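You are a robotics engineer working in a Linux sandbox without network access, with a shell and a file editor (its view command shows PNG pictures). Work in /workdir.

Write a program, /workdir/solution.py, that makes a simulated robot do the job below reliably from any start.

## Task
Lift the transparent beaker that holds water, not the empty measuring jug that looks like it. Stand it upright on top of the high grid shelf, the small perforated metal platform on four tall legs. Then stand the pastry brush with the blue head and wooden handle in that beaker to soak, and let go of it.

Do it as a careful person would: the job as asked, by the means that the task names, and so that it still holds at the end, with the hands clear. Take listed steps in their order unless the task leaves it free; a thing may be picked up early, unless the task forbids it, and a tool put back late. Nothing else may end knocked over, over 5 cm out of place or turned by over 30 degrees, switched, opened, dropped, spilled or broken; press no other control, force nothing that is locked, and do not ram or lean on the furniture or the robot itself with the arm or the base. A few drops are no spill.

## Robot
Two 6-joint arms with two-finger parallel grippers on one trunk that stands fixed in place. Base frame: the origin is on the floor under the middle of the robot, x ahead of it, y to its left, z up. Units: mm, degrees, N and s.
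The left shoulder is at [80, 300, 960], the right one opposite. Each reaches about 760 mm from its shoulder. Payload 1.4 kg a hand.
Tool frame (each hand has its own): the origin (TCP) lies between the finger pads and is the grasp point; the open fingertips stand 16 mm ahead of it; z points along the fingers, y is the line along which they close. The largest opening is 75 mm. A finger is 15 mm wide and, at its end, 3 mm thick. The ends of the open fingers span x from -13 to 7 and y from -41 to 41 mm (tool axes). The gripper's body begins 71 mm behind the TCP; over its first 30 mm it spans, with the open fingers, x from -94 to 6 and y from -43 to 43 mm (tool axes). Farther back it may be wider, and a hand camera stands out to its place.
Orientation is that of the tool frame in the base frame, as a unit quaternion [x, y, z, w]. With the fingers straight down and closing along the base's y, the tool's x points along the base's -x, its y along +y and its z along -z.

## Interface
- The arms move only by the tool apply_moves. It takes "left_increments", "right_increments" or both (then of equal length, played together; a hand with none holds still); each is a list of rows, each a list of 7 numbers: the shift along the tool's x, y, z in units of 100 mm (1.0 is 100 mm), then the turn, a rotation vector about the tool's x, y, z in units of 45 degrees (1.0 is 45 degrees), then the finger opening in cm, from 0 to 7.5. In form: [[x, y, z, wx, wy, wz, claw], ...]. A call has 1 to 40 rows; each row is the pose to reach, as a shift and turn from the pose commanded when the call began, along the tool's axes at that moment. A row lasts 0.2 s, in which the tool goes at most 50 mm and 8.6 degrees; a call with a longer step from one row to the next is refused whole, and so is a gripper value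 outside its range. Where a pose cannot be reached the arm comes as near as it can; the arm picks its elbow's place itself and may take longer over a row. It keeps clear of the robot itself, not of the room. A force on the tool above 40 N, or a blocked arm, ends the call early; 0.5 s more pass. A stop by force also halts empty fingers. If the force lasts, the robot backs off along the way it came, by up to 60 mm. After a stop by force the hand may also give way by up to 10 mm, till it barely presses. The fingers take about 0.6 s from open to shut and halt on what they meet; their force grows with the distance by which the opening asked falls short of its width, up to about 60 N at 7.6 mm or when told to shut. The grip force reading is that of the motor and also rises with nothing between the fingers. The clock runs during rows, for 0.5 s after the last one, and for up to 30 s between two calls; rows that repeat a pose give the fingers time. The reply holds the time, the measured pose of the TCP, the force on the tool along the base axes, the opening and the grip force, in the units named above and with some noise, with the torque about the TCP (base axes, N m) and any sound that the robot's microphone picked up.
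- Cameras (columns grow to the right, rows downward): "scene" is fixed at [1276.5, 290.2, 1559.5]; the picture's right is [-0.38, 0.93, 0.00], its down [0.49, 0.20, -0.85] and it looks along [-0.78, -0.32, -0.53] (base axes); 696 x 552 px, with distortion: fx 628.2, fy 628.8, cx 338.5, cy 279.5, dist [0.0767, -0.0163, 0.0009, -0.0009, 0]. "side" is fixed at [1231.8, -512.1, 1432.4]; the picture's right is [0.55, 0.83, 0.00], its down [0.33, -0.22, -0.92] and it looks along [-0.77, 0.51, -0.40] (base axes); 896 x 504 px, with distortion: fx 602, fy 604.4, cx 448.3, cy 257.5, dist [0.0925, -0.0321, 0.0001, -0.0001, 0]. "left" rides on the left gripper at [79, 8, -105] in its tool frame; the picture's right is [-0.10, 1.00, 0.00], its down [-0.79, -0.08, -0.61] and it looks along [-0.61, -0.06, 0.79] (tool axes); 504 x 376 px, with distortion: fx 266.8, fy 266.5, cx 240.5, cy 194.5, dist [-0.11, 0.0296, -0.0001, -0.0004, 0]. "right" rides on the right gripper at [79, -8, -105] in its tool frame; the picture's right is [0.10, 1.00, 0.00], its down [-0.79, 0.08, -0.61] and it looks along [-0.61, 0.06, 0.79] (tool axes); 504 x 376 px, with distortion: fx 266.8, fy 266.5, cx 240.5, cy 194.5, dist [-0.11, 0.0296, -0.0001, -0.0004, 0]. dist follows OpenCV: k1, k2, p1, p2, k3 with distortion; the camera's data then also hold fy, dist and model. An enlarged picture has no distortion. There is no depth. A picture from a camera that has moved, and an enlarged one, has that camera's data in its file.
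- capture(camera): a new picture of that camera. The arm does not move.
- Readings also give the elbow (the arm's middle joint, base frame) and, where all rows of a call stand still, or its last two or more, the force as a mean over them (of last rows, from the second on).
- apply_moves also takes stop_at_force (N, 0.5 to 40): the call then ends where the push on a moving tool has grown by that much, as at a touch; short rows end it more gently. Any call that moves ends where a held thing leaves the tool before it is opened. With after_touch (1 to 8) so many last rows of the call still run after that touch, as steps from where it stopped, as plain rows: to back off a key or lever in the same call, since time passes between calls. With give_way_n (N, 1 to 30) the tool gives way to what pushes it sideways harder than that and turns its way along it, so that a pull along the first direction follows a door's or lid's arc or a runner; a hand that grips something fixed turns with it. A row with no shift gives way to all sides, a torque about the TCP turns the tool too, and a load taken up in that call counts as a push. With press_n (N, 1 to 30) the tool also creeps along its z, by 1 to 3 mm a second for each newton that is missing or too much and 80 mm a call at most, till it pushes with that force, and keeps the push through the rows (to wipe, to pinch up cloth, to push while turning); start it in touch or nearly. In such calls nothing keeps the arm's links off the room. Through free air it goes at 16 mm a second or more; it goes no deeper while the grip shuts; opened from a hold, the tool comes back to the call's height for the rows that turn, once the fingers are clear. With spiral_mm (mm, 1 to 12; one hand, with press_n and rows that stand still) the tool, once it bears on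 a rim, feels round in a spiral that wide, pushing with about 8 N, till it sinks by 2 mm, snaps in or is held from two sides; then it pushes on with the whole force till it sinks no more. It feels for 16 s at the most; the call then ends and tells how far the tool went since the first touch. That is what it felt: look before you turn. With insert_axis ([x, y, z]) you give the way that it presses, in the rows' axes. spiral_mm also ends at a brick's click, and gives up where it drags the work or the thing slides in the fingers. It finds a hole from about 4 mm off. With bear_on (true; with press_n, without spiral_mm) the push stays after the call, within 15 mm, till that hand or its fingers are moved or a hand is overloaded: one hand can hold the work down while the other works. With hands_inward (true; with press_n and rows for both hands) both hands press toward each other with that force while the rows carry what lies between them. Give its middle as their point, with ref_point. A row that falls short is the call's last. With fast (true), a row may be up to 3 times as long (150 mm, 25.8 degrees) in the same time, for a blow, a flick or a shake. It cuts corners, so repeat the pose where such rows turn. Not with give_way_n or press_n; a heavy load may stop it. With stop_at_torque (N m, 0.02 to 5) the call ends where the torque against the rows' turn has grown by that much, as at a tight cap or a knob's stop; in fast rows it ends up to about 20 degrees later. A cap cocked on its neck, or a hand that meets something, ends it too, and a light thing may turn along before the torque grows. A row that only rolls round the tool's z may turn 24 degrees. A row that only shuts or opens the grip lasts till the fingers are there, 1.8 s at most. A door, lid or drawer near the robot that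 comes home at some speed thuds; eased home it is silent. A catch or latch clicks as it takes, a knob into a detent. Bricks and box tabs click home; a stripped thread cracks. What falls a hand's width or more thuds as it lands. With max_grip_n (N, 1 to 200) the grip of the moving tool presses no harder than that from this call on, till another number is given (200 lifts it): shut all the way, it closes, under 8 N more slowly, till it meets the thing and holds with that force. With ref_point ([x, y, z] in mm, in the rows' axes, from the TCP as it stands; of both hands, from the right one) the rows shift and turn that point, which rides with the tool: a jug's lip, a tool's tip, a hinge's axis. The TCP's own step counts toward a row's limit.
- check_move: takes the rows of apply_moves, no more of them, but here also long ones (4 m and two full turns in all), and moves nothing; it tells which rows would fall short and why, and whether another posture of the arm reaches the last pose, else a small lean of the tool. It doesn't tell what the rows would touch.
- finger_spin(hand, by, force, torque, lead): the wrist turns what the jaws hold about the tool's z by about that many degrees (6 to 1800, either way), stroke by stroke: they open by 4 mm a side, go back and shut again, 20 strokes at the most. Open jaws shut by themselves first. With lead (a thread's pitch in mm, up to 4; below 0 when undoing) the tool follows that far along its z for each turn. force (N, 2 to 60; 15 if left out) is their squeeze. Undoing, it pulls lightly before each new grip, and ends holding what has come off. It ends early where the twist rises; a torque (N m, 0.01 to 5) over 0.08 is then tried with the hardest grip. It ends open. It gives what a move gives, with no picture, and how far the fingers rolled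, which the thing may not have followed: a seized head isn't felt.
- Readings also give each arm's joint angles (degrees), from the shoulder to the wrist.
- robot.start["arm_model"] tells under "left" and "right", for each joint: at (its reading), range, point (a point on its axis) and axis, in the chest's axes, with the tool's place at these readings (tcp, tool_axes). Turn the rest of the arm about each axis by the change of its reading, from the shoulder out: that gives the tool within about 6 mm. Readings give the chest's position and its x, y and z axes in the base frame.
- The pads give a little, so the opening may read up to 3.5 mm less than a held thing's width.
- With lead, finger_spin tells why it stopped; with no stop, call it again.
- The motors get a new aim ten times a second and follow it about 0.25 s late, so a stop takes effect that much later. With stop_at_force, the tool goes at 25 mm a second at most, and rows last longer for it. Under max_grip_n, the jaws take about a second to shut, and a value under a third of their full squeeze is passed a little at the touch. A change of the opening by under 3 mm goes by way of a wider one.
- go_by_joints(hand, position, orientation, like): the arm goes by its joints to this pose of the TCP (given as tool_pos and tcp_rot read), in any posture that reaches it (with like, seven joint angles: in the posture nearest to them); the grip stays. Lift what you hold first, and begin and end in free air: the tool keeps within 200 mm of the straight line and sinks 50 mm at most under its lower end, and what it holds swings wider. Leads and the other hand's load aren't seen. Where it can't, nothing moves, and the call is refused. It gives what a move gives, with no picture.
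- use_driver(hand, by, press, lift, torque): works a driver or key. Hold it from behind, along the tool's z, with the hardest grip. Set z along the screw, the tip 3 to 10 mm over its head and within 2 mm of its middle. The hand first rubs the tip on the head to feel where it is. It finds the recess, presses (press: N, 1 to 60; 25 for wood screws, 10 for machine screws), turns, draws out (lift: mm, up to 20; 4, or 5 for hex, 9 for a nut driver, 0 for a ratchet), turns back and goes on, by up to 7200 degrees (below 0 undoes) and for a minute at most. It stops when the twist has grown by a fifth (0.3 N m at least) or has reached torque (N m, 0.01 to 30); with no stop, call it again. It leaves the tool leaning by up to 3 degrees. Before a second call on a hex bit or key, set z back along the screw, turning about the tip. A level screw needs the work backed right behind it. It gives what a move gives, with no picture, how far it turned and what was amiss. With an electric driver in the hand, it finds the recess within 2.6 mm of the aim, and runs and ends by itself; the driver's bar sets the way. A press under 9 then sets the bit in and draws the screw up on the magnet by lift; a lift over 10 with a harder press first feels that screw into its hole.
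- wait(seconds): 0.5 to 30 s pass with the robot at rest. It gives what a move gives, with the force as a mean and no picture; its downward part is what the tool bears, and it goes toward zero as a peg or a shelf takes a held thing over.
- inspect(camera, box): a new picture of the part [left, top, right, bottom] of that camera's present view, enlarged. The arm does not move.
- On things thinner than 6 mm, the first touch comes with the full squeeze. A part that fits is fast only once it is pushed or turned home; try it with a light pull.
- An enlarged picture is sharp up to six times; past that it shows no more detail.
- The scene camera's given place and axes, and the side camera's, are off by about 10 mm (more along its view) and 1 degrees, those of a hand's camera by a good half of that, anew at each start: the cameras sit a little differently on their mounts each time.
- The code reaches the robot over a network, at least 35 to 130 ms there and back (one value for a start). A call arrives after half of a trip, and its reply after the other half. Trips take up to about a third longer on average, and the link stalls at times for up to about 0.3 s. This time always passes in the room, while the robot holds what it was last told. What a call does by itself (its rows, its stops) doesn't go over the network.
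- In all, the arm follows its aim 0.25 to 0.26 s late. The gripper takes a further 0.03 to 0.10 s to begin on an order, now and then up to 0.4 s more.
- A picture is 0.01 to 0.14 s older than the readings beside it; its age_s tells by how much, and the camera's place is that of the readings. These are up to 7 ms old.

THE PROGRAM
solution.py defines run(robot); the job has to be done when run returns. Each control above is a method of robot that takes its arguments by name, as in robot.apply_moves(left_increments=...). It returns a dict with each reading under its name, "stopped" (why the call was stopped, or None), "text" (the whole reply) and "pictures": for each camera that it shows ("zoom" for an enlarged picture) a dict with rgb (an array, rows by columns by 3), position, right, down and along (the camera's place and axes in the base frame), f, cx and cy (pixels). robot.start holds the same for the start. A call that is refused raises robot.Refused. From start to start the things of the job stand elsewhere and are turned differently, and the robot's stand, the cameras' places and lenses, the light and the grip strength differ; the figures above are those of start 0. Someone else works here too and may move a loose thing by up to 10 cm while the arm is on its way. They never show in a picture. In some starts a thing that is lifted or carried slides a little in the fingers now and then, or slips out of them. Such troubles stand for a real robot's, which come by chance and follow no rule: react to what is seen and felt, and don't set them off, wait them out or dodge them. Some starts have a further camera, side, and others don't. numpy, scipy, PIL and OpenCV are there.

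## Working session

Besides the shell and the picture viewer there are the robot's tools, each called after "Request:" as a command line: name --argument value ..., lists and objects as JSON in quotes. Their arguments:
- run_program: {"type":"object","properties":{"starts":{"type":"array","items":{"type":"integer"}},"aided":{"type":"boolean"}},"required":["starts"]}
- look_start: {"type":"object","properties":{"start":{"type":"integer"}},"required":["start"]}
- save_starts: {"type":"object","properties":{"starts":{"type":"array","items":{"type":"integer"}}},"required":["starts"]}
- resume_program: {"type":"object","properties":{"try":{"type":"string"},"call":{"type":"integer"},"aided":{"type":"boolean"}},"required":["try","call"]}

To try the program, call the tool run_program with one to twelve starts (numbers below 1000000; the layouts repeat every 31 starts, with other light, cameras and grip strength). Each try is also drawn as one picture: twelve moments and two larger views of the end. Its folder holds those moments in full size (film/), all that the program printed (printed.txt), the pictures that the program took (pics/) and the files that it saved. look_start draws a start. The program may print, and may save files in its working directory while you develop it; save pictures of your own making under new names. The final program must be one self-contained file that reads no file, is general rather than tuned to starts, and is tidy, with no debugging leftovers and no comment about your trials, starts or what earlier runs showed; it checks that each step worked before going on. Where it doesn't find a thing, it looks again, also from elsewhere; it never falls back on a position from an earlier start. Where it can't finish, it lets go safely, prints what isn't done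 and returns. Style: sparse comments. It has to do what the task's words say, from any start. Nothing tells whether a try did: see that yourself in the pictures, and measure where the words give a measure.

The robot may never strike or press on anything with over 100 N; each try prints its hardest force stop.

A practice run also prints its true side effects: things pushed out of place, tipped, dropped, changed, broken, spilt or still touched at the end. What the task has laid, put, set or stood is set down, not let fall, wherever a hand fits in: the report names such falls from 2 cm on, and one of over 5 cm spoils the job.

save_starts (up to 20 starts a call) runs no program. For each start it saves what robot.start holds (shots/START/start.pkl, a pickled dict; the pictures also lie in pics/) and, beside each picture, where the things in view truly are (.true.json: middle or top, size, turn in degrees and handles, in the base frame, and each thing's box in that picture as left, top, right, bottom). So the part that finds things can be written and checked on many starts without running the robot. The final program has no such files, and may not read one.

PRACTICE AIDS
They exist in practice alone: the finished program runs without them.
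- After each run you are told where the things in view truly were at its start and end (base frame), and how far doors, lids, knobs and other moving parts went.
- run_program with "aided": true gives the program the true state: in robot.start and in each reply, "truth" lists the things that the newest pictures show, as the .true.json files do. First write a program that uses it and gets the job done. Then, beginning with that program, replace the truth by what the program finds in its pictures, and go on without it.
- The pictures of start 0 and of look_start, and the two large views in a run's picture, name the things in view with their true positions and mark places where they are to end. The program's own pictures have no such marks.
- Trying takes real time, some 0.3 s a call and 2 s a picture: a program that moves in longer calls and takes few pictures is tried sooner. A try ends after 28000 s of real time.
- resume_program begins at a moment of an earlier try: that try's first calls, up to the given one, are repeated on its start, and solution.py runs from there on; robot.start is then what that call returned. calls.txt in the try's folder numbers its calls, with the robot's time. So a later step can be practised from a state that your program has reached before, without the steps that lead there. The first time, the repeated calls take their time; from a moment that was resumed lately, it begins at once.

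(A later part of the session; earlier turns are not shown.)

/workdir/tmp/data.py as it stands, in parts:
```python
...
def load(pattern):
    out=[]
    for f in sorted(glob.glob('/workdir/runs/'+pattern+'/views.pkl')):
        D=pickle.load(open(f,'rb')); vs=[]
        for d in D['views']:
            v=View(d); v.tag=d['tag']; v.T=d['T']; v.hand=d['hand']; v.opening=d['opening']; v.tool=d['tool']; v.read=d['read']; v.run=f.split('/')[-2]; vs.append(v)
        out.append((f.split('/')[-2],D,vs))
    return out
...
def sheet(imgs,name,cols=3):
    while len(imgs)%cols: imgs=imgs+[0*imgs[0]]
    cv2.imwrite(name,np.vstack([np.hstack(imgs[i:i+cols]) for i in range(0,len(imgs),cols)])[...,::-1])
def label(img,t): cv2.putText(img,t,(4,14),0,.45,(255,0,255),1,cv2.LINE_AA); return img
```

Request:
run_program --starts '[2,28,12,18,24,8]' --aided true

```text
start 2: the program ran to its end; ended at 903 s after 308 calls; force stops 0; side effects: none; picture: runs/026_start2/film.png
truly, at the start (base frame, mm): transparent beaker middle [775.0, -71.0, 928.0], turned 91.0 degrees; high grid shelf top [631.0, -252.0, 1041.0], turned 0.0 degrees; pastry brush middle [620.0, 103.0, 866.0], turned -104.0 degrees; beaker top [775.0, -58.0, 877.0], turned 91.0 degrees; measuring cup middle [757.0, 296.0, 877.0], turned 0.0 degrees; wax paper box lid middle [772.0, 520.0, 919.0], turned to 18.6 degrees (shut 0.0, open 130.0); wax paper box middle [769.0, 532.0, 886.0], turned 18.0 degrees; wax paper roll middle [768.0, 534.0, 883.0], turned 18.0 degrees
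truly, at the end (base frame, mm): transparent beaker middle [631.0, -276.0, 1096.0], turned 38.0 degrees; high grid shelf top [631.0, -252.0, 1041.0], turned 0.0 degrees; pastry brush middle [602.0, -267.0, 1137.0], turned 0.0 degrees; beaker top [641.0, -268.0, 1045.0], turned 38.0 degrees; measuring cup middle [757.0, 296.0, 877.0], turned 0.0 degrees
truly, parts that move: wax paper box lid turns from 0 (shut) to 130 (open) degrees: 18.6 at the start, 18.6 to 18.6 on the way, 18.6 at the end
ght 24.0 [ 32.6  39.  108.6] pitch 15 1.8 1.4 [710.2 -56.3 873.5] 55
    sight ev 0.59 handle 0.00/0.00 moved [-2.4  1.6 -1. ] tilt 0
    sight ev 0.69 handle 0.00/0.00 moved [ 0.8  0.6 -0.8] tilt 0
    shut  open right 4.5
    raised  open right 4.6
    sight ev 0.56 handle 0.00/0.00 moved [ 3.2 -0.1  1.5] tilt 3
    sight ev 0.85 handle 0.00/0.00 moved [ 5.8 -4.4 -1.8] tilt 5
    hover true [709.0, -51.0, 897.0] 41.0 4  open right 4.5
    borne  open right 4.6
    found seen [708.  -54.1 875.4] 43 views 21 true [706.0, -51.0, 877.0] 42.0 0 
plan right 34.0 [-86.5   0.   70. ] pitch 25 8.5 8.4 [ 629.5 -253.5 1041.2] 45
    sight ev 0.84 handle 0.99/1.00 moved [-0.1  5.2  1.3] tilt 0
    sight ev 0.86 handle 1.00/1.00 moved [ 2.3 -2.5  2.6] tilt 0
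    shut  open right 17.5
    raised  open right 17.6
    sight ev 0.50 handle 0.59/0.60 moved [ 11.2 -13.3  -1.4] tilt 4
    sight ev 0.28 handle 0.57/0.57 moved [1.1 0.9 1. ] tilt 2
    hover true [635.0, -266.0, 1084.0] 34.0 6  open right 17.6
    borne  open right 17.6
    found seen [ 638.9 -265.2 1044.1] 41 views 27 true [641.0, -268.0, 1045.0] 38.0 0 
    foundb [618.  102.8 868.8] 77 views 30 err [-1.  2.  3.] axis 1 
pick left place 105.0 pitch 51.0 lean -6.0 twist 30.0 score -2.6
    #30 left sightb [1.34] moved [-0.4 -3.8 -0.7] [-0. -0. -0.] err [-1. -2.  2.] axis 1 
    #31 left sightb [1.22] moved [ 0.5 -0.7  0.2] [ 0. -0. -0.] err [-1. -3.  2.] axis 1 
    down [ 0.7  6.3 11.5 17.1] q [-14.  53.  54.  41. -32.  51.] trim [ 0.1  0.1 -0.3  0.1  0.  -0.1] 
    shut  open left 16.9
    #32 right sightb [1.72] moved [-0.2 -0.5 -6.3] [-3. -1. -1.] err [ 0. -4. -2.] axis 2 
handover [165.4  -0.   -5.2] z [-0.1  0.   1. ] y [ 0. -1.  0.] at [ 583.8  111.2 1064.9] score -0.3
    #33 right sightb [1.01] moved [ 0.3 -0.6  3.3] [0. 0. 0.] err [-0.  1. -0.] axis 2 
    #34 right sightb [1.05] moved [ 1.1  0.7 -1.2] [ 0.  1. -0.] err [ 1.  2. -2.] axis 1 
    taken  open left 16.8 open right 16.4
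    #35 left sightb [1.37] moved [-2.2 -0.1  1.5] [ 2. -2. -0.] err [-1.  1.  0.] axis 1 
    #36 left sightb [1.35, 1.61] moved [-0.4  4.2  1.4] [-3. -0. -0.] err [-2.  5.  2.] axis 1 
    confirm [1.14, 0.45] [ 3.4 -4.9 -0.1]
    dipped [606.0, -267.0, 1140.0] [1045.0, 1235.0] 63 err [-1.  3.  3.] axis 2  open right 16.4
    #38 right final [1.04, 0.75] moved [  3.1  -3.3 -10.5] [0. 3. 0.] err [ 3. -0. -2.] axis 1 [8.3 3.5 9.3]
    confirm [0.89, 1.06] [-1.5  2.5  0.1]
Done: the brush soaks in the beaker on the shelf.

start 28: the program ran to its end; ended at 707 s after 241 calls; force stops 0; side effects: none; picture: runs/026_start28/film.png
truly, at the start (base frame, mm): transparent beaker middle [781.0, 43.0, 928.0], turned 15.0 degrees; high grid shelf top [631.0, -152.0, 1041.0], turned 0.0 degrees; pastry brush middle [567.0, 183.0, 866.0], turned -103.0 degrees; beaker top [794.0, 46.0, 877.0], turned 15.0 degrees; measuring cup middle [757.0, 396.0, 877.0], turned 0.0 degrees; measuring cup middle [821.0, 208.0, 875.0], turned 63.0 degrees; measuring cup middle [828.0, 213.0, 882.0], turned 63.0 degrees
truly, at the end (base frame, mm): transparent beaker middle [622.0, -152.0, 1096.0], turned 15.0 degrees; high grid shelf top [631.0, -152.0, 1041.0], turned 0.0 degrees; pastry brush middle [597.0, -157.0, 1136.0], turned 12.0 degrees; beaker top [635.0, -149.0, 1045.0], turned 15.0 degrees; measuring cup middle [757.0, 396.0, 877.0], turned 0.0 degrees
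off [-1.2 -0.8  0.4] 6
    found seen [796.1  42.3 876.5] 14 views 8 true [794.0, 46.0, 877.0] 15.0 0 
plan right 34.0 [-86.5   0.   70. ] pitch 20 9.9 8.5 [ 629.7 -152.9 1041.5] 15
    sight ev 0.78 handle 0.99/1.00 moved [ 0.2 -2.   1.9] tilt 0
    sight ev 0.65 handle 0.96/0.97 moved [-0.3  3.3  2.4] tilt 0
    shut  open right 17.7
    raised  open right 17.7
    sight ev 0.85 handle 0.60/0.60 moved [-0.9  0.4 -2.5] tilt 2
    sight ev 0.82 handle 0.60/0.60 moved [-1.6 -0.8 -3.2] tilt 2
    hover true [634.0, -148.0, 1091.0] 15.0 2  open right 17.7
    borne  open right 17.7
    found seen [ 633.9 -150.2 1044.7] 15 views 14 true [635.0, -149.0, 1045.0] 15.0 0 
    foundb [567.  184.2 867.7] 77 views 17 err [1. 0. 2.] axis 1 
pick left place 105.0 pitch 120.0 lean -6.0 twist -15.0 score -1.3
    #17 left sightb [1.25] moved [-0.2 -1.5  0.2] [ 0.  0. -0.] err [ 1. -1.  2.] axis 1 
    #18 left sightb [1.25] moved [-0.2 -0.5 -0. ] [ 0. -0. -0.] err [ 1. -2.  2.] axis 1 
    down [-1.7  3.8  7.  12.5] q [-27.  56.  55.  64.  32.  95.] trim [-0.   0.   0.  -0.1  0.1 -0.3] 
    shut  open left 18.0
    #19 right sightb [0.65] moved [-4.2  4.1  0.8] [7. 2. 1.] err [-4.  3.  1.] axis 3 
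    #20 right sightb [0.7, 1.71] moved [ 6.6 -3.2 -1.4] [ 1. -0. -0.] err [ 2. -0. -1.] axis 2 
handover [165.4  -0.   -5.2] z [-0.1  0.   1. ] y [ 0. -1.  0.] at [ 431.9  -37.8 1241.9] score -1.6
    #21 right sightb [0.91] moved [ 0.6 -0.2 -0.9] [ 0. -0.  2.] err [-0.  1. -1.] axis 0 
    #22 right sightb [0.96] moved [-0.9 -2.   4.1] [-0.  1.  0.] err [ 0. -1.  4.] axis 2 
    taken  open left 17.9 open right 16.7
    #23 left sightb [1.3] moved [-3.6  0.2 -4.2] [-2. -2.  0.] err [-1.  2. -0.] axis 3 
    #24 left sightb [1.3, 1.69] moved [-0.1 -0.3 -0.2] [-1.  0. -0.] err [ 1.  0. -1.] axis 2 
    confirm [1.37, 1.38] [ 1.   3.  -0.6]
    dipped [604.0, -157.0, 1139.0] [1045.0, 1234.0] 63 err [ 1. -1.  0.] axis 2  open right 16.7
    #26 right final [1.22, 0.41] moved [ 4.3 -0.7 -8.3] [-8.  5. -2.] err [ 5. -0. -0.] axis 1 [12.5 -0.2 12.8]
    #27 left final [1.21, 0.38, 0.86] moved [ 4.  -0.5 -8.3] [-8.  5. -2.] err [ 5.  0. -0.] axis 1 [12.9 -0.6 12.6]
    confirm [1.35, 0.88, 1.27] [-1.7 -0.2  2.4]
Done: the brush soaks in the beaker on the shelf.

start 12: the program ran to its end; ended at 787 s after 272 calls; force stops 0; side effects: none; picture: runs/026_start12/film.png
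truly, at the start (base frame, mm): transparent beaker middle [687.0, 45.0, 928.0], turned 0.0 degrees; high grid shelf top [581.0, -152.0, 1041.0], turned 0.0 degrees; pastry brush middle [617.0, 230.0, 866.0], turned 75.0 degrees; beaker top [700.0, 45.0, 877.0], turned 0.0 degrees; measuring cup middle [707.0, 396.0, 877.0], turned 0.0 degrees; measuring cup middle [771.0, 208.0, 875.0], turned 63.0 degrees; measuring cup middle [778.0, 213.0, 882.0], turned 63.0 degrees
truly, at the end (base frame, mm): transparent beaker middle [568.0, -154.0, 1096.0], turned 15.0 degrees; high grid shelf top [581.0, -152.0, 1041.0], turned 0.0 degrees; pastry brush middle [544.0, -158.0, 1135.0], turned 13.0 degrees; beaker top [581.0, -150.0, 1045.0], turned 15.0 degrees; measuring cup middle [707.0, 396.0, 877.0], turned 0.0 degrees
truly, parts that move: wax paper box lid turns from 0 (shut) to 130 (open) degrees: 18.6 at the start, 18.6 to 18.6 on the way, 18.6 at the end
.5  0.5] 6
    found seen [699.4  46.5 876.8] 0 views 8 true [700.0, 45.0, 877.0] 0.0 0 
plan right 34.0 [-86.5   0.   70. ] pitch 25 9.6 9.6 [ 581.5 -154.  1041.7] 15
    sight ev 0.85 handle 0.99/1.00 moved [-0.  -3.5  1.2] tilt 0
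    sight ev 0.63 handle 1.00/1.00 moved [-0.1  1.6  0.7] tilt 0
    shut  open right 17.9
    raised  open right 17.9
    sight ev 0.83 handle 0.60/0.60 moved [-1.6 -0.6 -2.3] tilt 2
    sight ev 0.82 handle 0.60/0.60 moved [-5.1 -0.4 -4.6] tilt 3
    hover true [583.0, -150.0, 1084.0] 15.0 1  open right 17.8
    borne  open right 17.8
    found seen [ 580.1 -146.8 1044.3] 17 views 14 true [581.0, -150.0, 1045.0] 15.0 0 
    foundb [613.3 232.3 867.6] -107 views 17 err [-1. -4.  2.] axis 3 
pick left place 105.0 pitch 51.0 lean 0.0 twist -30.0 score -1.8
    #17 left sightb [1.44] moved [-0.2  4.2  0.7] [ 0. -0.  1.] err [-1. -0.  2.] axis 3 
    #18 left sightb [1.05] moved [-0.2 -0.7  0.9] [ 0.  0. -1.] err [-2. -1.  3.] axis 3 
    down [ 6.   7.8 16.6 18.4] q [-13.  61.  38.  59.  30. -49.] trim [-0.1  0.  -1.1  0.7  0.1  0. ] 
    shut 
the fingers did not get the brush
    foundb [617.5 228.6 868.3] -111 views 22 err [ 2. -5.  2.] axis 1 
pick left place 105.0 pitch 51.0 lean 0.0 twist -30.0 score -1.7
    #22 left sightb [1.4] moved [-0.6  3.6  0.4] [-0. -0. -0.] err [ 2. -1.  3.] axis 1 
    #23 left sightb [1.02] moved [ 0.6 -1.7 -0.4] [ 0. -0. -0.] err [ 2. -3.  2.] axis 1 
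    down [ 1.1  1.8 12.  12.7] q [-13.  59.  45.  53.  30. -45.] trim [-0.1 -0.3  0.8 -0.6  0.1 -0.1] 
    shut  open left 16.0
    #24 right sightb [1.55] moved [0.8 6.6 7.2] [-1. -0. -1.] err [9. 6. 8.] axis 1 
handover [166.9  -0.   -5.7] z [-0.3  0.   0.9] y [ 0. -1.  0.] at [ 597.1  251.2 1003.5] score -0.4
    #25 right sightb [0.94] moved [ 0.3 -7.2 -4. ] [-0. -0.  1.] err [11. -2.  3.] axis 1 
    #26 right sightb [0.98] moved [-0.6 -0.4  0.1] [-0. -0.  0.] err [10. -2.  3.] axis 2 
    taken  open left 16.1 open right 16.8
    #27 left sightb [1.58] moved [-9.9  1.2  0.5] [ 2. -1. -0.] err [-1.  4. -1.] axis 1 
    #28 left sightb [1.53, 1.19] moved [ 1.  -5.3  0.8] [1. 0. 1.] err [-0. -3. -0.] axis 1 
    confirm [1.43, 1.44] [-0.4 -0.6 -0. ]
    dipped [549.0, -158.0, 1142.0] [1047.0, 1237.0] 63 err [-1. -2. -1.] axis 2  open right 16.8
    #30 right final [0.9, 0.62] moved [-4.2  1.6 -7.3] [-2.  5. -1.] err [-1.  1. -1.] axis 1 [18.3  0.9  6.3]
    confirm [1.13, 0.99] [ 1.6 -2.7 -2.1]
Done: the brush soaks in the beaker on the shelf.

start 18: the program ran to its end; ended at 836 s after 287 calls; force stops 0; side effects: pastry brush on the floor; picture: runs/026_start18/film.png
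truly, at the start (base frame, mm): transparent beaker middle [768.0, -27.0, 928.0], turned 106.0 degrees; high grid shelf top [631.0, -202.0, 1041.0], turned 0.0 degrees; pastry brush middle [598.0, 31.0, 866.0], turned 96.0 degrees; beaker top [764.0, -14.0, 877.0], turned 106.0 degrees; measuring cup middle [757.0, 346.0, 877.0], turned 0.0 degrees; measuring cup middle [821.0, 158.0, 875.0], turned 63.0 degrees; measuring cup middle [828.0, 163.0, 882.0], turned 63.0 degrees
truly, at the end (base frame, mm): transparent beaker middle [639.0, -213.0, 1096.0], turned 121.0 degrees; high grid shelf top [631.0, -202.0, 1041.0], turned 0.0 degrees; pastry brush middle [-159.0, 457.0, 6.0], turned -32.0 degrees; beaker top [632.0, -201.0, 1045.0], turned 121.0 degrees; measuring cup middle [757.0, 346.0, 877.0], turned 0.0 degrees
truly, parts that move: wax paper box lid turns from 0 (shut) to 130 (open) degrees: 18.6 at the start, 18.6 to 18.6 on the way, 18.6 at the end; upright clamp screw turns from 0 (shut) to 3700 (open) degrees: 7.3 at the start, 7.3 to 7.3 on the way, 7.3 at the end; upright clamp handle slides from 0 (shut) to -43 (open) mm: 0 at the start, 0 to 0 on the way, 0 at the end; upright clamp pad slides from -58 (shut) to 42 (open) mm: 0.1 at the start, 0.1 to 0.1 on the way, 0.1 at the end
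off [ 1.9 -2.3 -1.3] 6
    found seen [761.4 -13.2 877.5] 108 views 8 true [764.0, -14.0, 877.0] 106.0 0 
plan right 24.0 [-41.3  29.6 110. ] pitch 12 0.7 -0.2 [713.3 -15.5 872.2] 108
    sight ev 0.88 handle 0.39/0.42 moved [-1.7  0.6  1.4] tilt 0
    sight ev 1.23 handle 0.80/0.80 moved [ 2.7 -1.9  0.9] tilt 0
    shut  open right 4.8
    raised  open right 4.2
    sight ev 0.85 handle 0.78/0.80 moved [0.8 4.4 1.1] tilt 3
    sight ev 0.85 handle 0.77/0.80 moved [-0.6  3.8  0.5] tilt 3
    hover true [710.0, -11.0, 898.0] 120.0 1  open right 4.2
    borne  open right 4.2
    found seen [703.5 -11.  880.1] 120 views 14 true [706.0, -14.0, 877.0] 120.0 0 
plan right 24.0 [-41.5  34.4 102.5] pitch 25 6.5 6.0 [ 632.1 -202.9 1041. ] 125
    sight ev 0.91 handle 0.44/0.45 moved [-0.5 -3.5 -1.3] tilt 0
    sight ev 1.18 handle 0.95/0.95 moved [4.9 0.  1.5] tilt 0
    shut  open right 4.2
    shut  open right 6.7
    raised  open right 6.5
    sight ev 1.03 handle 0.89/0.90 moved [ 5.  -3.4  1.7] tilt 1
    sight ev 1.09 handle 0.89/0.90 moved [ 4.5 -3.5  1.1] tilt 2
    hover true [629.0, -202.0, 1080.0] 122.0 1  open right 6.5
    borne  open right 6.5
    found seen [ 629.4 -200.3 1046.3] 121 views 21 true [632.0, -201.0, 1045.0] 121.0 0 
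    foundb [597.1  33.3 866.3] -84 views 24 err [-2. -1.  0.] axis 1 
pick left place 75.0 pitch 51.0 lean 0.0 twist 15.0 score -1.0
    #24 left sightb [1.38] moved [0.8 0.6 0.6] [0. 0. 0.] err [-2. -0.  1.] axis 1 
    #25 left sightb [1.69] moved [ 2.2 -1.   2.6] [ 0. -0. -0.] err [ 1. -1.  3.] axis 1 
    down [ 1.1  1.3 11.8 12. ] q [-18.  54.  52.  42. -33.  41.] trim [ 0.1  0.1 -0.2  0.2  0.   0. ] 
    shut  open left 23.7
    #26 right sightb [1.29] moved [ 0.8  0.1 -4.5] [-2.  0. -0.] err [-4.  1. -0.] axis 0 
handover [165.4  -5.2   0. ] z [-0.1  1.  -0. ] y [0. 0. 1.] at [ 542.1   67.  1029.8] score -0.6
the left arm was stopped: stopped in row 13 (left hand): the held thing left the tool; the commanded pose is now the measured one
Not done: standing the brush in the beaker, because the brush was not found.

start 24: the program ran to its end; ended at 644 s after 217 calls; force stops 0; side effects: none; picture: runs/026_start24/film.png
truly, at the start (base frame, mm): transparent beaker middle [721.0, -37.0, 928.0], turned 1.0 degrees; high grid shelf top [581.0, -202.0, 1041.0], turned 0.0 degrees; pastry brush middle [595.0, 32.0, 866.0], turned 91.0 degrees; measuring cup middle [707.0, 346.0, 877.0], turned 0.0 degrees; measuring cup middle [771.0, 158.0, 875.0], turned 63.0 degrees; measuring cup middle [778.0, 163.0, 882.0], turned 63.0 degrees; wax paper box lid middle [722.0, 570.0, 919.0], turned to 18.6 degrees (shut 0.0, open 130.0); wax paper box middle [719.0, 582.0, 886.0], turned 18.0 degrees; wax paper roll middle [718.0, 584.0, 883.0], turned 18.0 degrees
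truly, at the end (base frame, mm): transparent beaker middle [567.0, -205.0, 1096.0], turned 10.0 degrees; high grid shelf top [581.0, -202.0, 1041.0], turned 0.0 degrees; pastry brush middle [544.0, -182.0, 1139.0], turned -24.0 degrees; beaker top [580.0, -202.0, 1045.0], turned 10.0 degrees; measuring cup middle [707.0, 346.0, 877.0], turned 0.0 degrees
truly, parts that move: wax paper box lid turns from 0 (shut) to 130 (open) degrees: 18.6 at the start, 18.6 to 18.6 on the way, 18.6 at the end
off [-0.2 -1.  -0.5] 7
    found seen [733.2 -36.1 876.7] 1 views 9 true [734.0, -37.0, 877.0] 1.0 0 
plan right 34.0 [-86.5   0.   70. ] pitch 25 9.6 9.6 [ 580.9 -203.1 1040.2] 10
    sight ev 0.76 handle 0.99/1.00 moved [-0.8 -6.7  0.4] tilt 0
    sight ev 0.73 handle 0.99/1.00 moved [ 0.4  3.  -1. ] tilt 0
    shut  open right 17.7
    raised  open right 17.7
    sight ev 0.72 handle 0.60/0.60 moved [0.8 0.5 2.2] tilt 1
    sight ev 0.65 handle 0.60/0.60 moved [3.9 1.3 2.2] tilt 1
    hover true [582.0, -201.0, 1091.0] 10.0 1  open right 17.7
    borne  open right 17.7
    found seen [ 578.6 -204.2 1043.7] 9 views 15 true [580.0, -202.0, 1045.0] 10.0 0 
    foundb [546.8 103.4 867. ] -89 views 19 err [-1.  1.  1.] axis 4 
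pick left place 105.0 pitch 54.0 lean 0.0 twist 0.0 score -0.2
    #19 left sightb [1.28] moved [0.9 1.3 0.4] [-0. -0.  1.] err [-0.  2.  1.] axis 3 
    #20 left sightb [1.44] moved [ 1.  -0.1  0.2] [-0. -0.  1.] err [1. 2. 2.] axis 3 
    down [-0.5 -0.3  9.9 10.2] q [-15.  47.  64.  51. -37.  70.] trim [ 0.1 -0.1  0.1  0.1 -0.1 -0. ] 
    shut  open left 17.6
    #21 right sightb [1.69] moved [-2.3  0.5 -2.5] [ 3.  2. -1.] err [-3.  2. -2.] axis 1 
handover [165.4  -5.2   0. ] z [-0.1  1.  -0. ] y [0. 0. 1.] at [ 529.   151.9 1038.3] score -0.5
    #22 right sightb [0.94] moved [ 3.2 -3.8  3.8] [-0.  0.  0.] err [-0. -4.  1.] axis 0 
    #23 right sightb [0.91] moved [ 0.4  0.6 -0.2] [0. 0. 0.] err [ 0. -3.  1.] axis 0 
    taken  open left 17.6 open right 8.0
    #24 left sightb [1.48] moved [-0.9  2.6 -0.2] [ 3. -0.  1.] err [ 1. -0. -1.] axis 0 
    #25 left sightb [1.35, 1.03] moved [-0.4  0.5  5. ] [-9. -0. -0.] err [ 1. -0.  4.] axis 2 
    confirm [1.4, 1.24] [0.9 4.3 1.4]
    dipped [553.0, -190.0, 1144.0] [1045.0, 1243.0] 110 err [4. 1. 6.] axis 1  open right 8.0
    #27 right final [0.96, 0.79] moved [-1.7 -6.9  3.4] [-157.    7.   -3.] err [ 1. -1.  2.] axis 3 [14.4 -4.8 12.4]
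    confirm [1.17, 1.01] [ 1.   0.6 -1.4]
Done: the brush soaks in the beaker on the shelf.

start 8: the program ran to its end; ended at 1224 s after 357 calls; force stops 0; side effects: none; picture: runs/026_start8/film.png
truly, at the start (base frame, mm): transparent beaker middle [733.0, -25.0, 928.0], turned 173.0 degrees; high grid shelf top [631.0, -202.0, 1041.0], turned 0.0 degrees; pastry brush middle [592.0, 96.0, 866.0], turned -86.0 degrees; beaker top [720.0, -23.0, 877.0], turned 173.0 degrees; measuring cup middle [757.0, 346.0, 877.0], turned 0.0 degrees; measuring cup middle [821.0, 158.0, 875.0], turned 63.0 degrees; measuring cup middle [828.0, 163.0, 882.0], turned 63.0 degrees
truly, at the end (base frame, mm): transparent beaker middle [648.0, -202.0, 1096.0], turned 177.0 degrees; high grid shelf top [631.0, -202.0, 1041.0], turned 0.0 degrees; pastry brush middle [598.0, -212.0, 1135.0], turned 15.0 degrees; beaker top [635.0, -201.0, 1045.0], turned 177.0 degrees; measuring cup middle [757.0, 346.0, 877.0], turned 0.0 degrees
truly, parts that move: wax paper box lid turns from 0 (shut) to 130 (open) degrees: 18.6 at the start, 18.6 to 18.6 on the way, 18.6 at the end
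] -168.0 0 
plan right 24.0 [ 23.3 -48.4 105.8] pitch 20 5.0 4.4 [710.8 -40.5 871.7] 177
    sight ev 0.55 handle 0.42/0.50 moved [-1.7  3.3  1.4] tilt 0
    sight ev 0.68 handle 0.73/0.90 moved [-1.5  2.1 -0.1] tilt 0
    shut  open right 6.5
    raised  open right 6.7
    sight ev 0.50 handle 0.75/0.90 moved [-0.3  3.9 -1.7] tilt 0
the right arm was stopped: stopped in row 28 (right hand): the held thing left the tool; the commanded pose is now the measured one
    found seen [714.1 -21.5 875.5] -179 views 20 true [715.0, -20.0, 877.0] 180.0 0 
plan right 24.0 [ 30.7 -44.4 102.5] pitch 25 6.5 6.2 [ 631.9 -201.4 1040.4] 170
    sight ev 0.47 handle 0.37/0.50 moved [-0.8  1.6  1.3] tilt 0
    sight ev 0.58 handle 0.70/1.00 moved [-0.6  3.1 -0.8] tilt 0
    shut  open right 6.7
    raised  open right 5.3
    sight ev 0.55 handle 0.80/1.00 moved [ 4.5  7.4 -1.1] tilt 1
    sight ev 0.63 handle 0.85/1.00 moved [14.4 12.9 -6.4] tilt 5
    hover true [626.0, -204.0, 1058.0] 177.0 1  open right 2.6
    borne  open right 2.6
    found seen [ 635.9 -202.1 1043.3] 179 views 26 true [635.0, -201.0, 1045.0] 177.0 0 
    foundb [589.2  95.3 867.3] 97 views 29 err [-0.  3.  1.] axis 5 
pick left place 105.0 pitch 51.0 lean 0.0 twist 15.0 score -0.7
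    #29 left sightb [1.5] moved [-1.6 -3.1  1.3] [ 0. -0. -2.] err [-2. -0.  3.] axis 4 
    #30 left sightb [1.63] moved [-0.6  0.6  0.8] [ 0. -0.  0.] err [-2.  0.  3.] axis 4 
    down [ 1.2  1.9 11.7 12.3] q [-14.  62.  38.  59. -33.  52.] trim [ 0.2 -0.8  1.  -0.5  0.2 -0.3] 
    shut  open left 17.4
    #31 right sightb [1.8] moved [-0.6  0.4 -2.9] [-2.  2.  0.] err [ 3.  1. -2.] axis 3 
handover [166.9  -0.   -5.7] z [-0.3  0.   0.9] y [ 0. -1.  0.] at [ 582.   68. 1021.] score -0.3
    #32 right sightb [0.94] moved [ 1.3 -2.4  3. ] [-0.  1.  2.] err [ 5. -1. -0.] axis 2 
    #33 right sightb [0.94] moved [ 0.5  1.5 -2.4] [-0. -0.  0.] err [ 5.  0. -3.] axis 2 
    taken  open left 17.1 open right 16.5
    #34 left sightb [1.51] moved [-8.   3.8  6.4] [-4. -1. -2.] err [-7.  5.  4.] axis 2 
    #35 left sightb [1.33, 1.96] moved [ 6.2 -2.3 -1.9] [ 5. -2.  2.] err [-1.  3.  2.] axis 0 
    confirm [1.02, 1.2] [ 1.5 -1.9  0.2]
    dipped [604.0, -210.0, 1139.0] [1045.0, 1233.0] 63 err [0. 3. 1.] axis 1  open right 16.6
    #37 right final [1.29, 0.49] moved [ 4.6 -3.2 -8.8] [-6.  4. -2.] err [ 6. -1.  0.] axis 2 [10.3  1.7 12.2]
    confirm [1.47, 0.95] [-3.1  2.4  2.3]
Done: the brush soaks in the beaker on the shelf.
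```

```bash
cd /workdir && tail -75 runs/026_start18/calls.txt | awk '{printf "%s %s %s; ", $1,$2,$4}' | cut -c1-1500; echo; grep -n "capture" runs/026_start18/calls.txt | awk '{printf "%s@%s ", $1,$2}'; ls runs/026_start18/film
```

```text
213 603.1 apply_moves; 214 604.2 wait; 215 604.3 capture; 216 609.6 apply_moves; 217 610.7 wait; 218 610.8 capture; 219 617.6 apply_moves; 220 623.8 apply_moves; 221 624.9 wait; 222 625.0 capture; 223 630.5 apply_moves; 224 632.5 wait; 225 632.6 capture; 226 638.0 apply_moves; 227 640.0 apply_moves; 228 641.1 wait; 229 641.2 capture; 230 649.8 apply_moves; 231 657.6 apply_moves; 232 660.2 apply_moves; 233 662.3 wait; 234 662.4 capture; 235 665.8 apply_moves; 236 672.7 apply_moves; 237 673.8 wait; 238 673.9 capture; 239 680.6 apply_moves; 240 681.7 wait; 241 681.8 capture; 242 686.6 apply_moves; 243 692.2 apply_moves; 244 693.3 wait; 245 693.4 capture; 246 700.1 apply_moves; 247 706.3 apply_moves; 248 707.4 wait; 249 707.5 capture; 250 715.7 apply_moves; 251 716.8 wait; 252 716.9 capture; 253 726.1 apply_moves; 254 732.0 apply_moves; 255 733.0 wait; 256 733.1 capture; 257 740.1 apply_moves; 258 741.1 wait; 259 741.2 capture; 260 748.2 apply_moves; 261 755.0 apply_moves; 262 756.1 wait; 263 756.1 capture; 264 762.0 apply_moves; 265 767.2 apply_moves; 266 768.3 wait; 267 768.4 capture; 268 774.7 apply_moves; 269 775.8 wait; 270 775.9 capture; 271 781.4 apply_moves; 272 786.0 apply_moves; 273 787.1 wait; 274 787.2 capture; 275 793.0 apply_moves; 276 798.2 apply_moves; 277 800.8 apply_moves; 278 801.8 wait; 279 801.9 capture; 280 807.6 apply_moves; 281 808.7 wait; 282 808.8 capture; 283 814.1 apply_moves; 284 819.1 apply_moves; 285 823.4 apply_moves; 286 829.2 apply_moves; 287 835

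5:5@13.8 9:9@28.3 12:12@36.1 19:19@64.7 29:29@95.4 34:34@106.3 40:40@126.7 45:45@145.2 46:46@147.1 47:47@147.2 54:54@187.8 60:60@201.9 71:71@220.5 76:76@231.4 78:78@235.0 79:79@235.1 90:90@275.6 95:95@291.1 96:96@292.3 97:97@292.4 104:104@318.3 110:110@335.2 125:125@366.9 133:133@389.4 135:135@391.9 136:136@392.0 148:148@434.4 152:152@448.7 157:157@465.3 158:158@466.4 159:159@466.5 163:163@480.1 168:168@493.6 171:171@498.3 172:172@499.4 173:173@499.4 180:180@524.8 181:181@525.2 182:182@525.3 187:187@532.8 188:188@533.2 189:189@533.3 198:198@561.9 199:199@562.0 204:204@575.9 205:205@576.4 206:206@576.5 212:212@594.9 215:215@604.3 218:218@610.8 222:222@625.0 225:225@632.6 229:229@641.2 234:234@662.4 238:238@673.9 241:241@681.8 245:245@693.4 249:249@707.5 252:252@716.9 256:256@733.1 259:259@741.2 263:263@756.1 267:267@768.4 270:270@775.9 274:274@787.2 279:279@801.9 282:282@808.8 00_0s.png
01_42s.png
02_70s.png
03_111s.png
04_182s.png
05_252s.png
06_314s.png
07_415s.png
08_533s.png
09_650s.png
10_726s.png
11_836s.png
```

View /workdir/runs/026_start18/film.png

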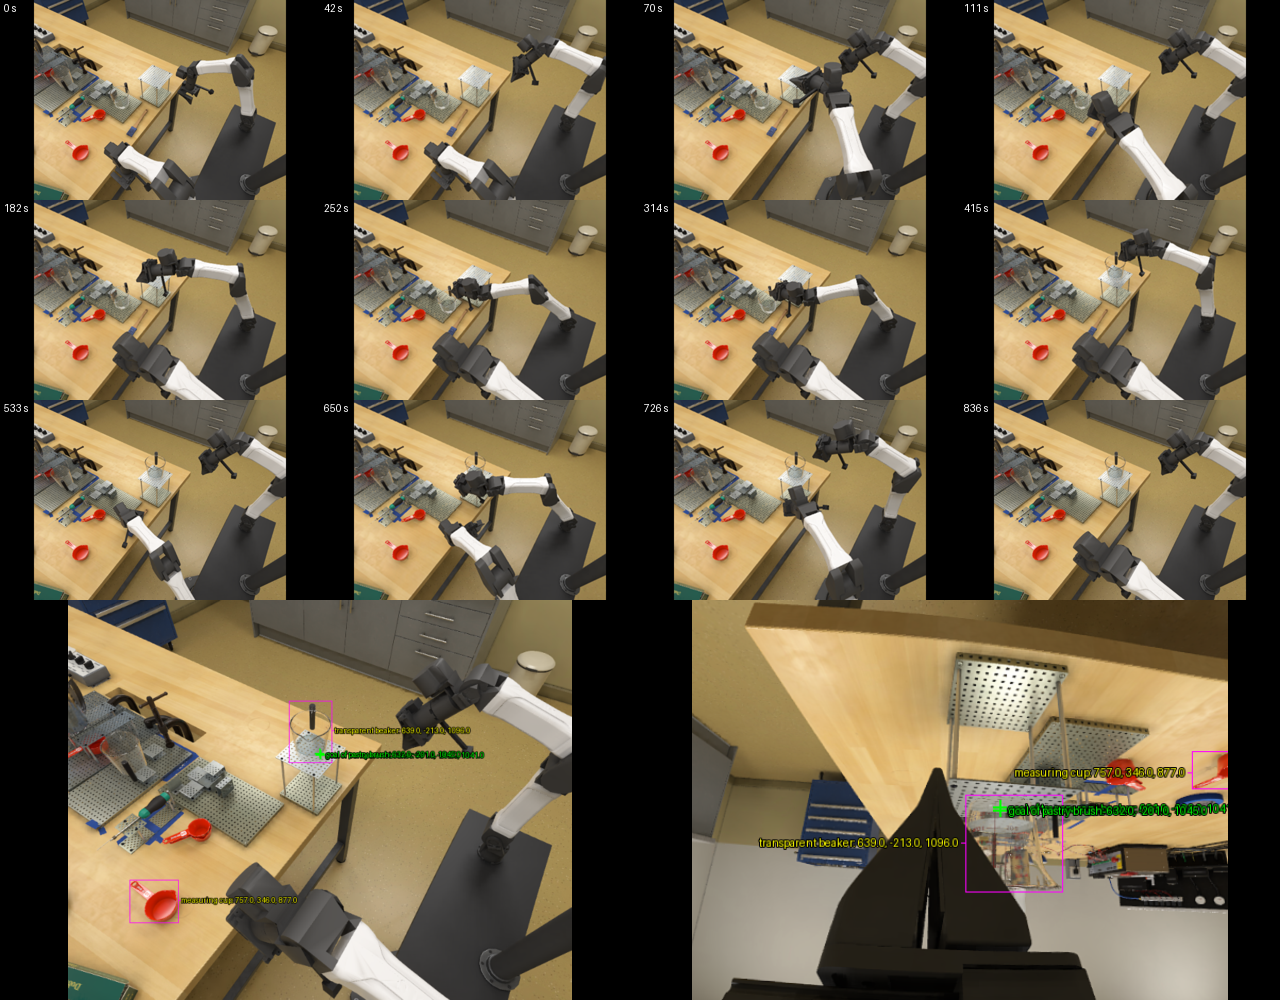

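```bash
cd /workdir && head -22 runs/026_start8/printed.txt; head -12 runs/026_start2/printed.txt; cat > tmp/q3.py <<'E'
import sys; sys.path.insert(0,'/workdir/tmp')
from data import *
name,D,vs=load(sys.argv[1])[0]
ims=[label(v.rgb.copy(),'%d %s open %.1f z %.0f'%(i,v.hand,v.opening,v.tool[0][2])) for i,v in enumerate(vs) if v.tag=='sight']
sheet(ims[-int(sys.argv[2]):],'tmp/m.png',3)
E
python tmp/q3.py 026_start8 6
```

```text
off [ 0.8  0.6 -0.4] 6
    found seen [716.8 -22.7 877.4] 174 views 8 true [720.0, -23.0, 877.0] 173.0 0 
plan right 24.0 [ 37.9 -38.4 102.5] pitch 25 6.4 5.8 [ 631.8 -201.4 1040.6] 160
    sight ev 0.44 handle 0.42/0.50 moved [ 0.4 -0.8 -0.3] tilt 0
    sight ev 0.58 handle 0.77/1.00 moved [2.2 4.  0.2] tilt 0
    shut  open right 8.4
    raised  open right 2.4
    sight ev 0.11 handle -0.08/0.85 moved [-5.1 12.8  1.1] tilt 9
    hover true [710.0, -4.0, 883.0] -169.0 10  open right 2.3
    borne  open right 2.3
the beaker is not held well
    found seen [730.  -11.1 876.1] -168 views 13 true [730.0, -8.0, 877.0] -168.0 0 
plan right 24.0 [ 23.3 -48.4 105.8] pitch 20 5.0 4.4 [710.8 -40.5 871.7] 177
    sight ev 0.55 handle 0.42/0.50 moved [-1.7  3.3  1.4] tilt 0
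    sight ev 0.68 handle 0.73/0.90 moved [-1.5  2.1 -0.1] tilt 0
    shut  open right 6.5
    raised  open right 6.7
    sight ev 0.50 handle 0.75/0.90 moved [-0.3  3.9 -1.7] tilt 0
the right arm was stopped: stopped in row 28 (right hand): the held thing left the tool; the commanded pose is now the measured one
    found seen [714.1 -21.5 875.5] -179 views 20 true [715.0, -20.0, 877.0] 180.0 0 
plan right 24.0 [ 30.7 -44.4 102.5] pitch 25 6.5 6.2 [ 631.9 -201.4 1040.4] 170
    sight ev 0.47 handle 0.37/0.50 moved [-0.8  1.6  1.3] tilt 0
off [-1.1 -1.2  0.4] 7
    found seen [777.6 -59.7 875.8] 93 views 9 true [775.0, -58.0, 877.0] 91.0 0 
plan right 24.0 [ 43.2  28.8 110. ] pitch 12 1.4 0.6 [706.5 -60.9 872.2] 63
    sight ev 0.73 handle 0.00/0.00 moved [-4.4  2.7  1.2] tilt 0
    sight ev 0.51 handle 0.00/0.00 moved [2.4 1.1 1.7] tilt 0
    shut  open right 2.4
    shut  open right 5.0
    raised  open right 5.6
    sight ev 0.19 handle 0.00/0.00 moved [-1.8  1.9 -0.6] tilt 2
    sight ev 0.20 handle 0.00/0.00 moved [-2.1  1.8 -1.4] tilt 2
    hover true [772.0, -51.0, 894.0] 83.0 4  open right 5.6
    borne  open right 5.1
```

View /workdir/tmp/m.png

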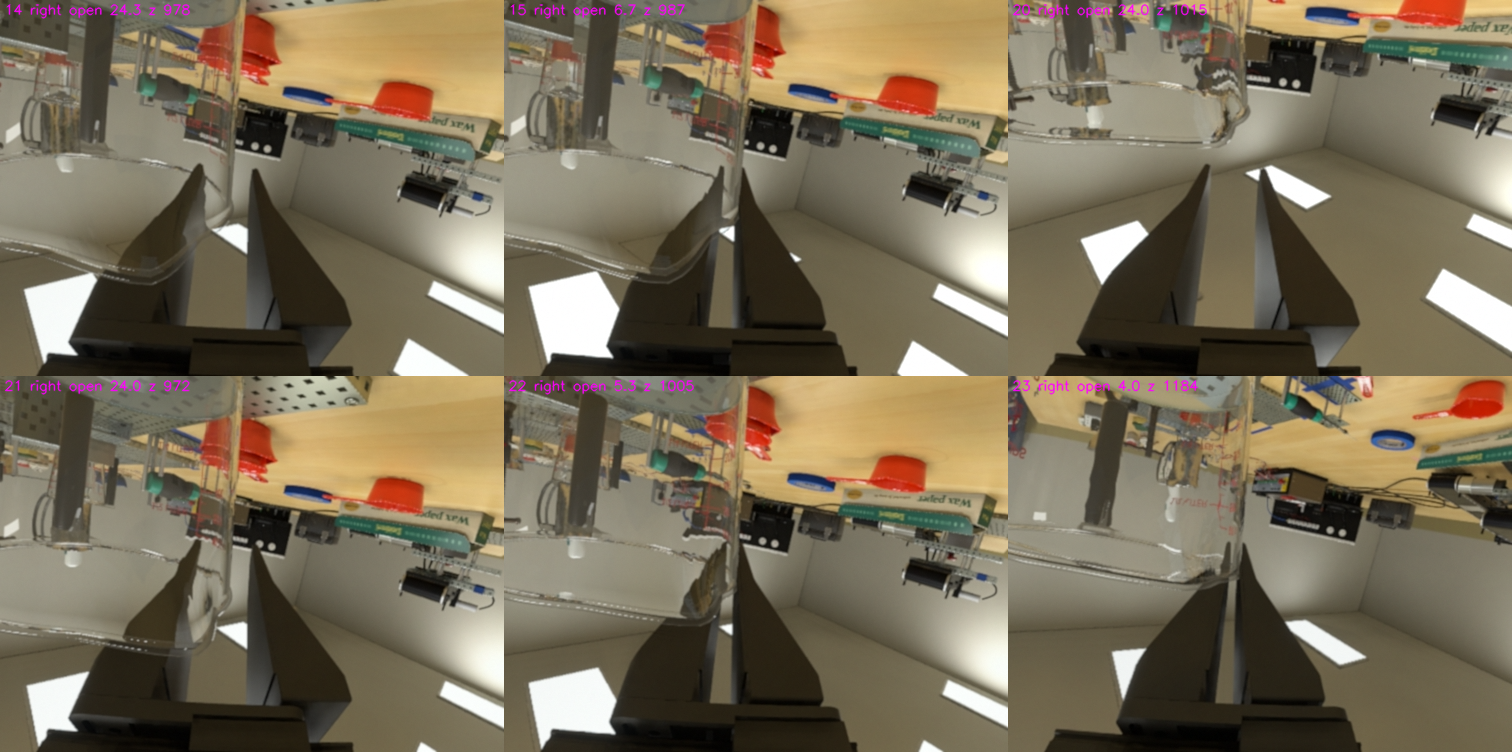

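```bash
cd /workdir && sed -n '196,212p' runs/026_start18/calls.txt; cat > solution.py <<'E'
def run(robot):
    r = robot.start
    print({k: v for k, v in r.items() if k.startswith('left') or k in ('text','stopped')})
    for i in range(2):
        r = robot.capture(camera='scene')
        print([t for t in r['truth'] if 'brush' in t['name']])
E
```

```text
196 554.6 s apply_moves
197 561.8 s apply_moves
198 561.9 s capture
199 562.0 s capture
200 564.2 s apply_moves
201 569.2 s apply_moves
202 574.7 s apply_moves
203 575.8 s wait
204 575.9 s capture
205 576.4 s capture
206 576.5 s capture
207 582.1 s apply_moves
208 585.2 s apply_moves
209 590.8 s apply_moves
210 593.8 s apply_moves
211 594.9 s wait
212 594.9 s capture
```

Request:
resume_program --try "026_start18" --call 208 --aided true

```text
start 18: the program ran to its end; ended at 585 s after 2 calls; force stops 0; side effects: pastry brush on the floor; picture: runs/027_start18/film.png
truly, at the start (base frame, mm): transparent beaker middle [768.0, -27.0, 928.0], turned 106.0 degrees; high grid shelf top [631.0, -202.0, 1041.0], turned 0.0 degrees; pastry brush middle [598.0, 31.0, 866.0], turned 96.0 degrees; beaker top [764.0, -14.0, 877.0], turned 106.0 degrees; measuring cup middle [757.0, 346.0, 877.0], turned 0.0 degrees; measuring cup middle [821.0, 158.0, 875.0], turned 63.0 degrees; measuring cup middle [828.0, 163.0, 882.0], turned 63.0 degrees
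truly, at the end (base frame, mm): transparent beaker middle [639.0, -213.0, 1096.0], turned 121.0 degrees; high grid shelf top [631.0, -202.0, 1041.0], turned 0.0 degrees; pastry brush middle [-160.0, 453.0, 24.0], turned -32.0 degrees; beaker top [632.0, -201.0, 1045.0], turned 121.0 degrees; measuring cup middle [821.0, 158.0, 875.0], turned 63.0 degrees; measuring cup middle [828.0, 163.0, 882.0], turned 63.0 degrees; measuring cup middle [757.0, 346.0, 877.0], turned 0.0 degrees; screwdriver middle [958.0, 225.0, 928.0], turned 0.0 degrees
truly, parts that move: wax paper box lid turns from 0 (shut) to 130 (open) degrees: 18.6 at the start, 18.6 to 18.6 on the way, 18.6 at the end; upright clamp screw turns from 0 (shut) to 3700 (open) degrees: 7.3 at the start, 7.3 to 7.3 on the way, 7.3 at the end; upright clamp handle slides from 0 (shut) to -43 (open) mm: 0 at the start, 0 to 0 on the way, 0 at the end; upright clamp pad slides from -58 (shut) to 42 (open) mm: 0.1 at the start, 0.1 to 0.1 on the way, 0.1 at the end
{'stopped': 'stopped in row 13 (left hand): the held thing left the tool; the commanded pose is now the measured one', 'text': "time: 585.2\nleft_tool_pos: [580.2, 69.2, 964.1]\nleft_tcp_rot: [0.475, 0.774, -0.224, 0.354]\nleft_force: [-0.1, 0.2, -1.1]\nleft_moment: [0.01, 0.08, 0.0]\nleft_opening: 0.1\nleft_grasp_force: 43.1\nleft_joint angles: [16.6, 43.0, 0.0, 58.4, 40.0, 56.1, -34.2]\nleft_elbow: [252.7, 241.5, 1152.3]\nright_tool_pos: [380.5, -297.3, 1122.2]\nright_tcp_rot: [-0.012, 0.953, -0.002, 0.302]\nright_force: [0.4, 0.1, -0.3]\nright_moment: [-0.01, -0.01, 0.0]\nright_opening: 0.0\nright_grasp_force: 40.1\nright_joint angles: [0.8, -4.9, 0.0, 80.0, 69.9, 90.3, -0.7]\nright_elbow: [56.2, -297.0, 1221.6]\nleft joints allow a turn about the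 tool's z of: [80.0, -150.0]\nchest position: [-0.0, 0.1, 960.0]\nchest axes: [[1.0, 0.0, 0.0], [0.0, 1.0, 0.0], [0.0, 0.0, 1.0]]\nheard: thud, thud\nstopped in row 13 (left hand): the held thing left the tool; the commanded pose is now the measured one", 'left_tool_pos': [580.2, 69.2, 964.1], 'left_tcp_rot': [0.475, 0.774, -0.224, 0.354], 'left_force': [-0.1, 0.2, -1.1], 'left_moment': [0.01, 0.08, 0.0], 'left_opening': 0.1, 'left_grasp_force': 43.1, 'left_joint angles': [16.6, 43.0, 0.0, 58.4, 40.0, 56.1, -34.2], 'left_elbow': [252.7, 241.5, 1152.3], "left joints allow a turn about the tool's z of": [80.0, -150.0]}
[{'name': 'pastry brush', 'centre': [-158.0, 453.0, 44.0], 'size': [206.0, 36.0, 11.0], 'yaw': -42.0, 'tilt': 25, 'foot_top_z': [24.0, 64.0], 'handles': [[-187.0, 479.0, 41.0]]}]
[{'name': 'pastry brush', 'centre': [-160.0, 450.0, 24.0], 'size': [206.0, 36.0, 11.0], 'yaw': -31.0, 'tilt': 11, 'foot_top_z': [-1.0, 49.0], 'handles': [[-192.0, 470.0, 30.0]]}]
```

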